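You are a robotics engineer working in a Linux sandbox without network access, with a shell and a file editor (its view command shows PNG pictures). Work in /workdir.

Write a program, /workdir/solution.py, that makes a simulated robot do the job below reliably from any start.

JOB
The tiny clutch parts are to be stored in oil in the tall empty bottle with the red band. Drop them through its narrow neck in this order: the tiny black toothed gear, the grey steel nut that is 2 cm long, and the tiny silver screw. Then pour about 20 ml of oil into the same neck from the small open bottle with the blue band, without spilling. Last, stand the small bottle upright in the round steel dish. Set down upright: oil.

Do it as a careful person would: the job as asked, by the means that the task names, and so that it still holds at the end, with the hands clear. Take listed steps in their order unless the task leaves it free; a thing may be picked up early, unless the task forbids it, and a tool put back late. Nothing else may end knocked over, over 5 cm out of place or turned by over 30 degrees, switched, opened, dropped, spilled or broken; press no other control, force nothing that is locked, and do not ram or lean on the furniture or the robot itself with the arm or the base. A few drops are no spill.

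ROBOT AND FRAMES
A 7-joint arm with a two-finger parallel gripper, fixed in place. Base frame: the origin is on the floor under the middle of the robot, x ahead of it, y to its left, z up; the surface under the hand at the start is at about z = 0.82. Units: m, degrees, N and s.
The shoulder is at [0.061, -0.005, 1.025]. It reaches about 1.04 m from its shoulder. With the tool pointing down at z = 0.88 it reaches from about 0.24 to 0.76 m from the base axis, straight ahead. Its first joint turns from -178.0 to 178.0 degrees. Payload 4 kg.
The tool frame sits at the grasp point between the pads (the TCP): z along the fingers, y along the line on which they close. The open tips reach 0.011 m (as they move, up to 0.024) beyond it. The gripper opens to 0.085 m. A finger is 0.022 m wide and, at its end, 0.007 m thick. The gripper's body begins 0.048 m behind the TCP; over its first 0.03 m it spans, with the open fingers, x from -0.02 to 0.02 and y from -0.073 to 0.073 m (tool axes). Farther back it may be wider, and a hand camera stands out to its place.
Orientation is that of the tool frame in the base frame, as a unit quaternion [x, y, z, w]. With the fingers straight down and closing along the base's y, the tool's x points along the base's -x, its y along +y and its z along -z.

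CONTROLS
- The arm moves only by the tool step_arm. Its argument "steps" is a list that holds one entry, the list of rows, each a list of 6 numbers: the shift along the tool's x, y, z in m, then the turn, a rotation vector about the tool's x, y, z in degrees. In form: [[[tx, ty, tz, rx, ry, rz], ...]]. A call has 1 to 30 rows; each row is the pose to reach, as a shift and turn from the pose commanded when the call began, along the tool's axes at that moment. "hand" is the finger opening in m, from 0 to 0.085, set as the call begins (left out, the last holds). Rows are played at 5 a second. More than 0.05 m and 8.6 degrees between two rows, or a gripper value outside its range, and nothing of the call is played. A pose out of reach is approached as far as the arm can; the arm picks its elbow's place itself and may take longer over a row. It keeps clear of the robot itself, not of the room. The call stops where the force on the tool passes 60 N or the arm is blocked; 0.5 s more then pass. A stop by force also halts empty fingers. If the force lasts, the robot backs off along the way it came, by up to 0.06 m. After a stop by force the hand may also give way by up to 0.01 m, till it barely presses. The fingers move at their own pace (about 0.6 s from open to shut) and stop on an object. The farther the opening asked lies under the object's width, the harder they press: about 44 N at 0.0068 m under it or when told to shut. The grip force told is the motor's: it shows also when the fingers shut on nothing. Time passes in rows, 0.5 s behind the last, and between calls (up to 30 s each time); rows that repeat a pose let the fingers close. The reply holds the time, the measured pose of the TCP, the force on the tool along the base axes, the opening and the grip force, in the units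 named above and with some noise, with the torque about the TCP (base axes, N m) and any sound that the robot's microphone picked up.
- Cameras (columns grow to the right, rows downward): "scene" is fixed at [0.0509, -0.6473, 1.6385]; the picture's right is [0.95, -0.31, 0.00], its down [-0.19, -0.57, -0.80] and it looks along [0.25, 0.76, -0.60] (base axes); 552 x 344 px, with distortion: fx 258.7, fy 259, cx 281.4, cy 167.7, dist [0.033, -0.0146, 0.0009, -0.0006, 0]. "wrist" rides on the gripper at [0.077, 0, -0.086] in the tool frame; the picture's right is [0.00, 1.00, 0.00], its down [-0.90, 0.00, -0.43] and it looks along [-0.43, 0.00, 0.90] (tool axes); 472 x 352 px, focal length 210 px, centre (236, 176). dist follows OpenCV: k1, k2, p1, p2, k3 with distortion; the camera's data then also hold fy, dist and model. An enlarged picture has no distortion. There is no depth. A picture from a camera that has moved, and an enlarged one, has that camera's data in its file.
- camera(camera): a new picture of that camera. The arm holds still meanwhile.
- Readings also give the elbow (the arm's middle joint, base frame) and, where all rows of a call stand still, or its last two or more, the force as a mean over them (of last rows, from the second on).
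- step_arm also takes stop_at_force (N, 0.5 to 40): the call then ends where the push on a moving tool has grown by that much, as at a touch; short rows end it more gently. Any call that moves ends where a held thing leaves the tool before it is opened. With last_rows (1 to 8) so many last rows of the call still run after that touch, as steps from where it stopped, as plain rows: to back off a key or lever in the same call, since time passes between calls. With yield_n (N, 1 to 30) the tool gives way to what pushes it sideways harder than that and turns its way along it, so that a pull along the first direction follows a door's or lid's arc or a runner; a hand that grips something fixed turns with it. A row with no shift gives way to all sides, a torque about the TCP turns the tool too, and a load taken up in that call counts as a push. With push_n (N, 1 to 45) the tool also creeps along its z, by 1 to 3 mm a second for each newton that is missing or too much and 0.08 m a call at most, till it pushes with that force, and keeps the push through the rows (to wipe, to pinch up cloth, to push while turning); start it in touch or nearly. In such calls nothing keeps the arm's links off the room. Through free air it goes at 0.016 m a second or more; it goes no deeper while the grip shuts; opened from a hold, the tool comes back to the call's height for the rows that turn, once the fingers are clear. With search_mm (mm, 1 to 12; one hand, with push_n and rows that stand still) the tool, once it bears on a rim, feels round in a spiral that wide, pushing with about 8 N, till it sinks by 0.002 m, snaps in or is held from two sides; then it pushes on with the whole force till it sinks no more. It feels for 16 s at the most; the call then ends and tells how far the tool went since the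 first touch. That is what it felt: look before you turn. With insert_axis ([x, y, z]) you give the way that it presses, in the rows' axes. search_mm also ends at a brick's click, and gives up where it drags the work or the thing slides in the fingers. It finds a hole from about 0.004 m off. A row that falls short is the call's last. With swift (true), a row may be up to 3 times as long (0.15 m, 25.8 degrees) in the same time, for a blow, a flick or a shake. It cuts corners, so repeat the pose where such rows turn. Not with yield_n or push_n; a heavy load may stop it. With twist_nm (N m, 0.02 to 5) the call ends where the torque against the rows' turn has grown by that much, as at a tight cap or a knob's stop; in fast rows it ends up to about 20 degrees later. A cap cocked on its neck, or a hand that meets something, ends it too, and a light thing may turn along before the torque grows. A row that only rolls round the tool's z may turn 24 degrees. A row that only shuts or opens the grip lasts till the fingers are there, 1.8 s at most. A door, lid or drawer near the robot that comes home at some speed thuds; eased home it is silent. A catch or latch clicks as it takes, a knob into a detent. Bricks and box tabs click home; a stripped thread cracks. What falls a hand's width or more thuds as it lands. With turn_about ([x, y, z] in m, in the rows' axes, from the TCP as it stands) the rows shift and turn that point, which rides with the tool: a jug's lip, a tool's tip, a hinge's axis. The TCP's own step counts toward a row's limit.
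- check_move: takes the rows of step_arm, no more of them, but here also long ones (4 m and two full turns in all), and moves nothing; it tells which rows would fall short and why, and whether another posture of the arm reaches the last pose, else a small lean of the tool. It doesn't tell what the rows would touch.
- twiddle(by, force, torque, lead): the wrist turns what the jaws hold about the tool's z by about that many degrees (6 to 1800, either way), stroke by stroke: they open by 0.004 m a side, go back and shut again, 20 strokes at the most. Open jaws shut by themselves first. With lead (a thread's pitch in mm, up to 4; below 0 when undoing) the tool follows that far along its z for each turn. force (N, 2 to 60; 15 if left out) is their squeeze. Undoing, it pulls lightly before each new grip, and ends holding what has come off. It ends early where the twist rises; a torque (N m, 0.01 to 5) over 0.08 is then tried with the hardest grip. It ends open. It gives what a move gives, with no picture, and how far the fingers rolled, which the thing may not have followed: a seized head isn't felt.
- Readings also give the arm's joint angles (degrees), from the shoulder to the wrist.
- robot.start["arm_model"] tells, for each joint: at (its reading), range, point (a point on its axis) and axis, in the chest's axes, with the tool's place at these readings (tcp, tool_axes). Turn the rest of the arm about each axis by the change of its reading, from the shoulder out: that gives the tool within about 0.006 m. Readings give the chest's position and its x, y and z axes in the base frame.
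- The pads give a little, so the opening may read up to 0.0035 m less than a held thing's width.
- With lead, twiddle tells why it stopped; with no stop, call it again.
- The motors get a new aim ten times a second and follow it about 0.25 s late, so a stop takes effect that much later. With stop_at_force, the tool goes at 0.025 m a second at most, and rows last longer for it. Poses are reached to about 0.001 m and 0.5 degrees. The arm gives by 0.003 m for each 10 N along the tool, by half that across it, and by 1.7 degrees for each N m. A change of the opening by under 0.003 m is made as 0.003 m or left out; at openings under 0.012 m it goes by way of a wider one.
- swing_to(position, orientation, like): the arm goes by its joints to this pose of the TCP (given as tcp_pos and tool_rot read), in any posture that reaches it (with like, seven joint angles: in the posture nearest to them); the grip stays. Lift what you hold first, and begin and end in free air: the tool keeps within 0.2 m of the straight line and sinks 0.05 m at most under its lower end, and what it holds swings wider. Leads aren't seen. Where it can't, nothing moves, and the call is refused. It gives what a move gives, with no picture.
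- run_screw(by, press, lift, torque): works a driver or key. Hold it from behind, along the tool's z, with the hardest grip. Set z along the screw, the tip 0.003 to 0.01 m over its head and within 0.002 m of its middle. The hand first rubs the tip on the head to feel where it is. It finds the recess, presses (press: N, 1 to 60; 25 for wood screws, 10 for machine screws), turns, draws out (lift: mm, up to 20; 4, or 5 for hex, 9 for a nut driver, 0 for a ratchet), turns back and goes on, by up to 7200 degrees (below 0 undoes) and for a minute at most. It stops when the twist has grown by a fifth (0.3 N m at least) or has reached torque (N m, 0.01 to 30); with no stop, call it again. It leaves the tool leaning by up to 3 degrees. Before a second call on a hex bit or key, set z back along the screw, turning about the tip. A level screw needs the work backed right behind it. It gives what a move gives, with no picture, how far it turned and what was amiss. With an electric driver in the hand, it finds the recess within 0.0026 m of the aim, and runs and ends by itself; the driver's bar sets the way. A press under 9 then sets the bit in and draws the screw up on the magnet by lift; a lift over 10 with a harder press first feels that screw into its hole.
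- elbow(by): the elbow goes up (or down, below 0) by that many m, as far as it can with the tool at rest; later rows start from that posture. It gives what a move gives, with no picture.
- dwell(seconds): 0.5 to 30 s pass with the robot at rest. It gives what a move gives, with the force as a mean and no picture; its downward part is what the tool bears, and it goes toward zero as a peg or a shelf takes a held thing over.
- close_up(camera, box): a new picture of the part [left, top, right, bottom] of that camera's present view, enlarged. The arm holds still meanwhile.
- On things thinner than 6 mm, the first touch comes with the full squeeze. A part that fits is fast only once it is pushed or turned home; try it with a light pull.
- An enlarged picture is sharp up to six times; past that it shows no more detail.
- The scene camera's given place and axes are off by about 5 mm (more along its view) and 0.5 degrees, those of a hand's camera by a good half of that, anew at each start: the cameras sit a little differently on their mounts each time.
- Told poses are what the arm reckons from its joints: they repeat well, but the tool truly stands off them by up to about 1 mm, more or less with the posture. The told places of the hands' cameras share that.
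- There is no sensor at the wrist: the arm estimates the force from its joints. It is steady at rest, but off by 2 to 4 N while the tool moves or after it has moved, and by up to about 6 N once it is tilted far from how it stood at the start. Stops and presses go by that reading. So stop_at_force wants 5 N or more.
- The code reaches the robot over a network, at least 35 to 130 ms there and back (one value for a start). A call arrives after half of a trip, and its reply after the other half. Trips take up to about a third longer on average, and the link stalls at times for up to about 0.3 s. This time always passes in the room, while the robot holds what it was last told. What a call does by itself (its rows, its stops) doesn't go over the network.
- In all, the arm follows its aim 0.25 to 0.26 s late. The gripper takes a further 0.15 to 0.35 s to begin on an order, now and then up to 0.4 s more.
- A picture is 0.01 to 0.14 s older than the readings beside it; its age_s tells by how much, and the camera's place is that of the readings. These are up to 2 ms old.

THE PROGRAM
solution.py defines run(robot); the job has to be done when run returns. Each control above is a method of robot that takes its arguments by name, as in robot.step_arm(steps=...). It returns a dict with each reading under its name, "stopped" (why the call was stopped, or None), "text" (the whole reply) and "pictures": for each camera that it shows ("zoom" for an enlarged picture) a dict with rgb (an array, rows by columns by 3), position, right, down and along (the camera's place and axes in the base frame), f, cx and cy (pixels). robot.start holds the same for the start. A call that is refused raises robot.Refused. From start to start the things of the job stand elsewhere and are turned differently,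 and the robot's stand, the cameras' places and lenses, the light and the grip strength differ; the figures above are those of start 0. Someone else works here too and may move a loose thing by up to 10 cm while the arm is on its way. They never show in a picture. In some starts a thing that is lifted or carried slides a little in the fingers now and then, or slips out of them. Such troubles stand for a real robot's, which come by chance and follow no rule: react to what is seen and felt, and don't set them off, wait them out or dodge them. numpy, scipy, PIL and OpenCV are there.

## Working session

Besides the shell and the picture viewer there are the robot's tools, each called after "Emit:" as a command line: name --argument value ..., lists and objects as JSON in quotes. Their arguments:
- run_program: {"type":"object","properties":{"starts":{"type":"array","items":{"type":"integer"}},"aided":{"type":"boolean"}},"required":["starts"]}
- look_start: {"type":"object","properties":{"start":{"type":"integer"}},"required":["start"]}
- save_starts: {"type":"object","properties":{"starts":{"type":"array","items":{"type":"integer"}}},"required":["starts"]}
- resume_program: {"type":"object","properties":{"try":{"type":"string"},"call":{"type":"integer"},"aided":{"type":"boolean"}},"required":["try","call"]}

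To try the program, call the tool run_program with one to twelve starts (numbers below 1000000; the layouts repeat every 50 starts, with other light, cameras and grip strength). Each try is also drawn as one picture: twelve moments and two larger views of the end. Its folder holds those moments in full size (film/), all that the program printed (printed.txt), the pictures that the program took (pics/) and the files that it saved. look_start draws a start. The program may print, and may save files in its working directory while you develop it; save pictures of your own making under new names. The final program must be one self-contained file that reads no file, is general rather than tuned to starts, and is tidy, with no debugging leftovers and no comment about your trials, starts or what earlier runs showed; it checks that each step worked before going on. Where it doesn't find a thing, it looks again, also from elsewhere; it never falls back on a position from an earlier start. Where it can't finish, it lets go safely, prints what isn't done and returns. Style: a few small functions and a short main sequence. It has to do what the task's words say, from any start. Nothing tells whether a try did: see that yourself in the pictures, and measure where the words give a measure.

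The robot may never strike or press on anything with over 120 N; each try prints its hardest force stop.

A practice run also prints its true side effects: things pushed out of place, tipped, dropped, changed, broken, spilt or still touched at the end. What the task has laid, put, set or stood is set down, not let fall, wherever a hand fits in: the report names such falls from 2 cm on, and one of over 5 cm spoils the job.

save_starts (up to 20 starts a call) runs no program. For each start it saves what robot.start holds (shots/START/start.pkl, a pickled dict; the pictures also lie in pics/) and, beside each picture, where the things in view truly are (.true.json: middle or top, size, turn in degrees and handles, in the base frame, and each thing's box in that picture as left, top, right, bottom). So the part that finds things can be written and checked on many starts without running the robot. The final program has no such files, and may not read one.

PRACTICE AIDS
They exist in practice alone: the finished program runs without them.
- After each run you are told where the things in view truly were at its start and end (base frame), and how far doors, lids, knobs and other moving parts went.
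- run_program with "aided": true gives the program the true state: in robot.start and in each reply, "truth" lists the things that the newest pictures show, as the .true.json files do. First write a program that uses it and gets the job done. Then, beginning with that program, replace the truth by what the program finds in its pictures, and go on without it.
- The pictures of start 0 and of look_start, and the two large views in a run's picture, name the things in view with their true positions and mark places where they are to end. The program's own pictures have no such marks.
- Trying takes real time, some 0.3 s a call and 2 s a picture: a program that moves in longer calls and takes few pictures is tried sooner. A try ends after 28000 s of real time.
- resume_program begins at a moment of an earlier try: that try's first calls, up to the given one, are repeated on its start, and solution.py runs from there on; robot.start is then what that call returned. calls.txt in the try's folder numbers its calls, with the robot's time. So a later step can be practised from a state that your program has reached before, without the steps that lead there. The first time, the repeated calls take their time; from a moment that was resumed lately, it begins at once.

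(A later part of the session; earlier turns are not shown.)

View /workdir/runs/061_start42/film.png

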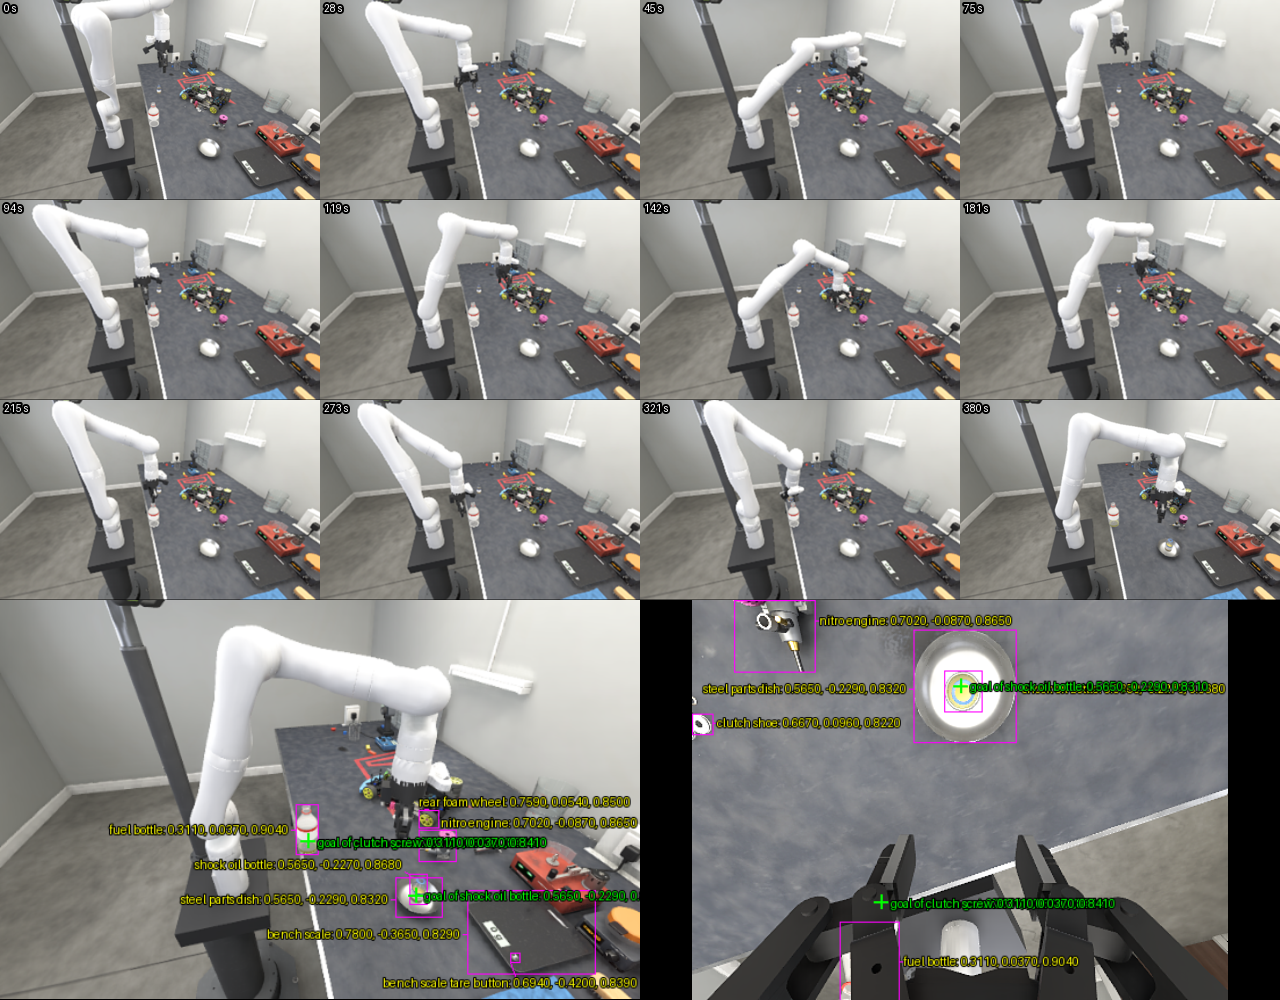

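View /workdir/m42.png

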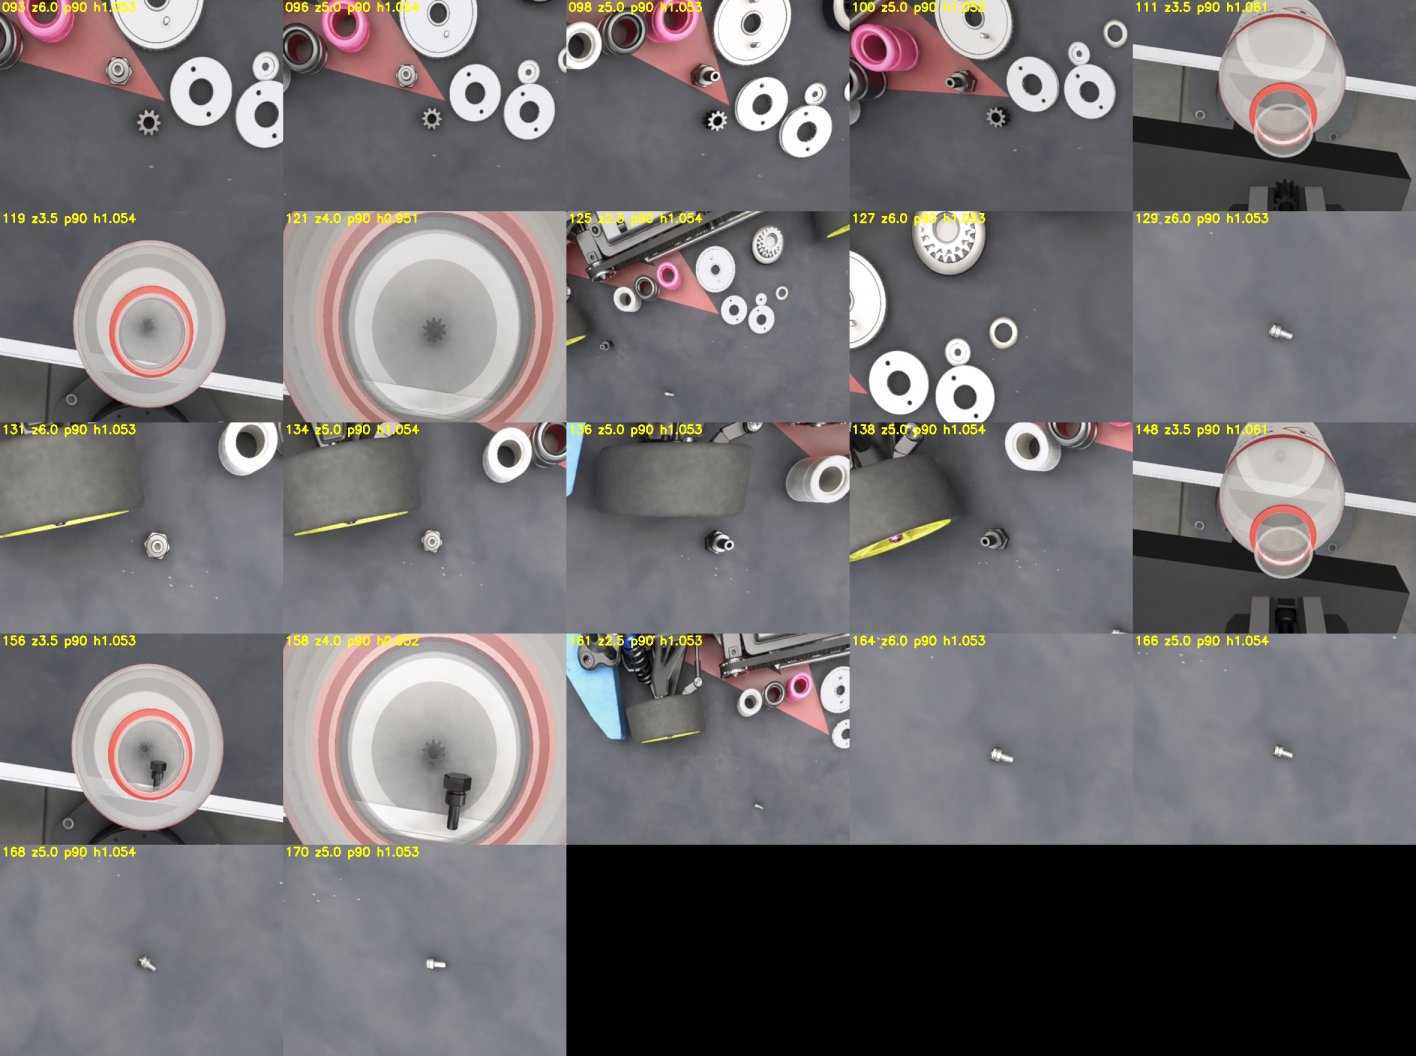

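View /workdir/m_end.png

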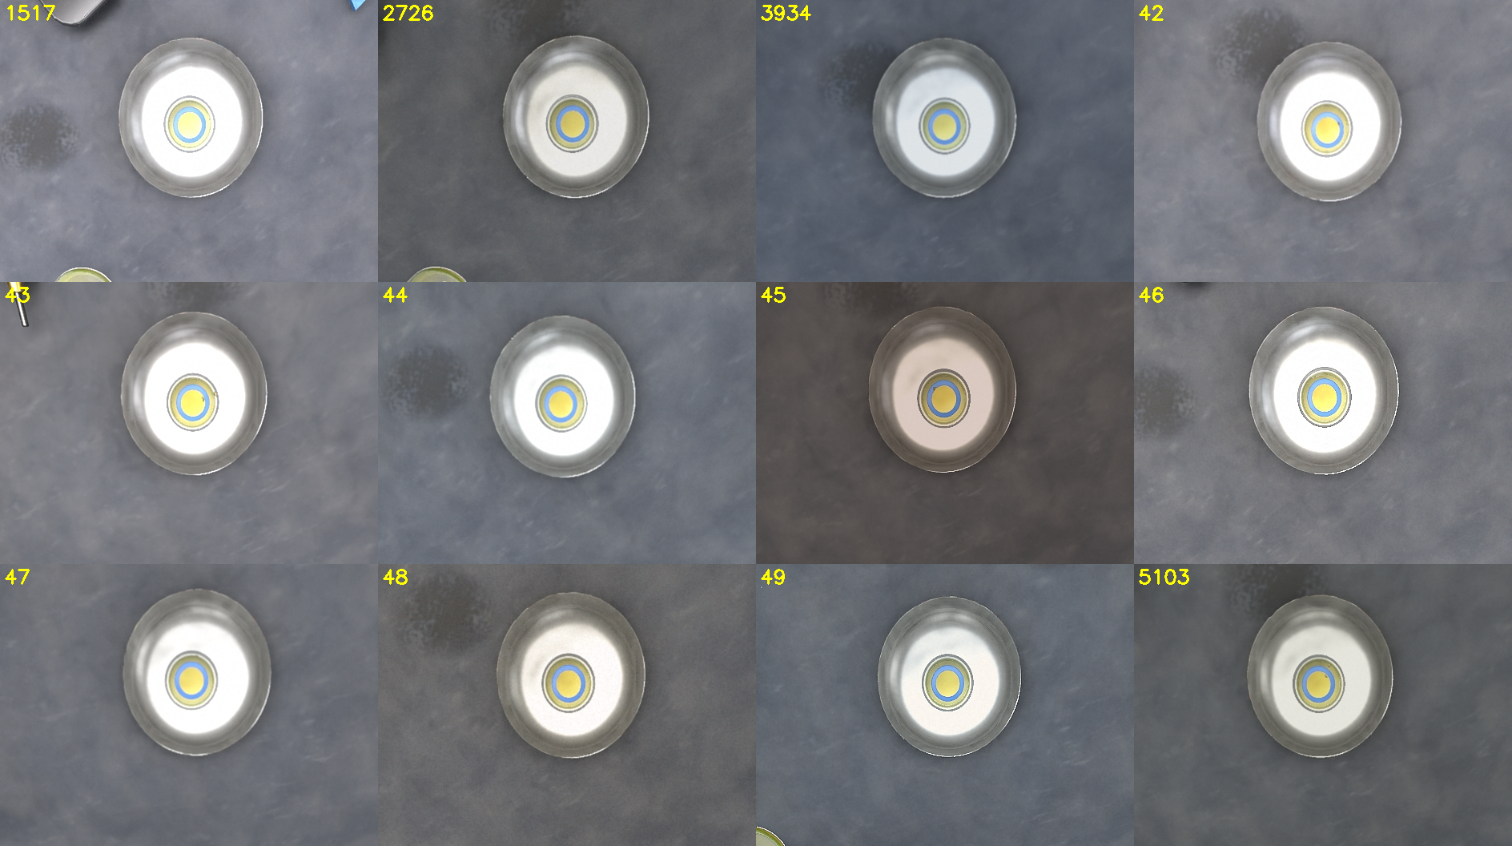

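```bash
cd /workdir && for r in runs/061_*; do cmp $r/solution.py solution.py && echo "$r same"; done; grep -n "open(\|import \|truth\|DEV" solution.py
```

```text
runs/061_start1517 same
runs/061_start2726 same
runs/061_start3934 same
runs/061_start42 same
runs/061_start43 same
runs/061_start44 same
runs/061_start45 same
runs/061_start46 same
runs/061_start47 same
runs/061_start48 same
runs/061_start49 same
runs/061_start5103 same
6:from collections import namedtuple
7:from itertools import product
9:import cv2
10:import numpy as np
11:from scipy.optimize import least_squares
12:from scipy.spatial.transform import Rotation as Rot
```

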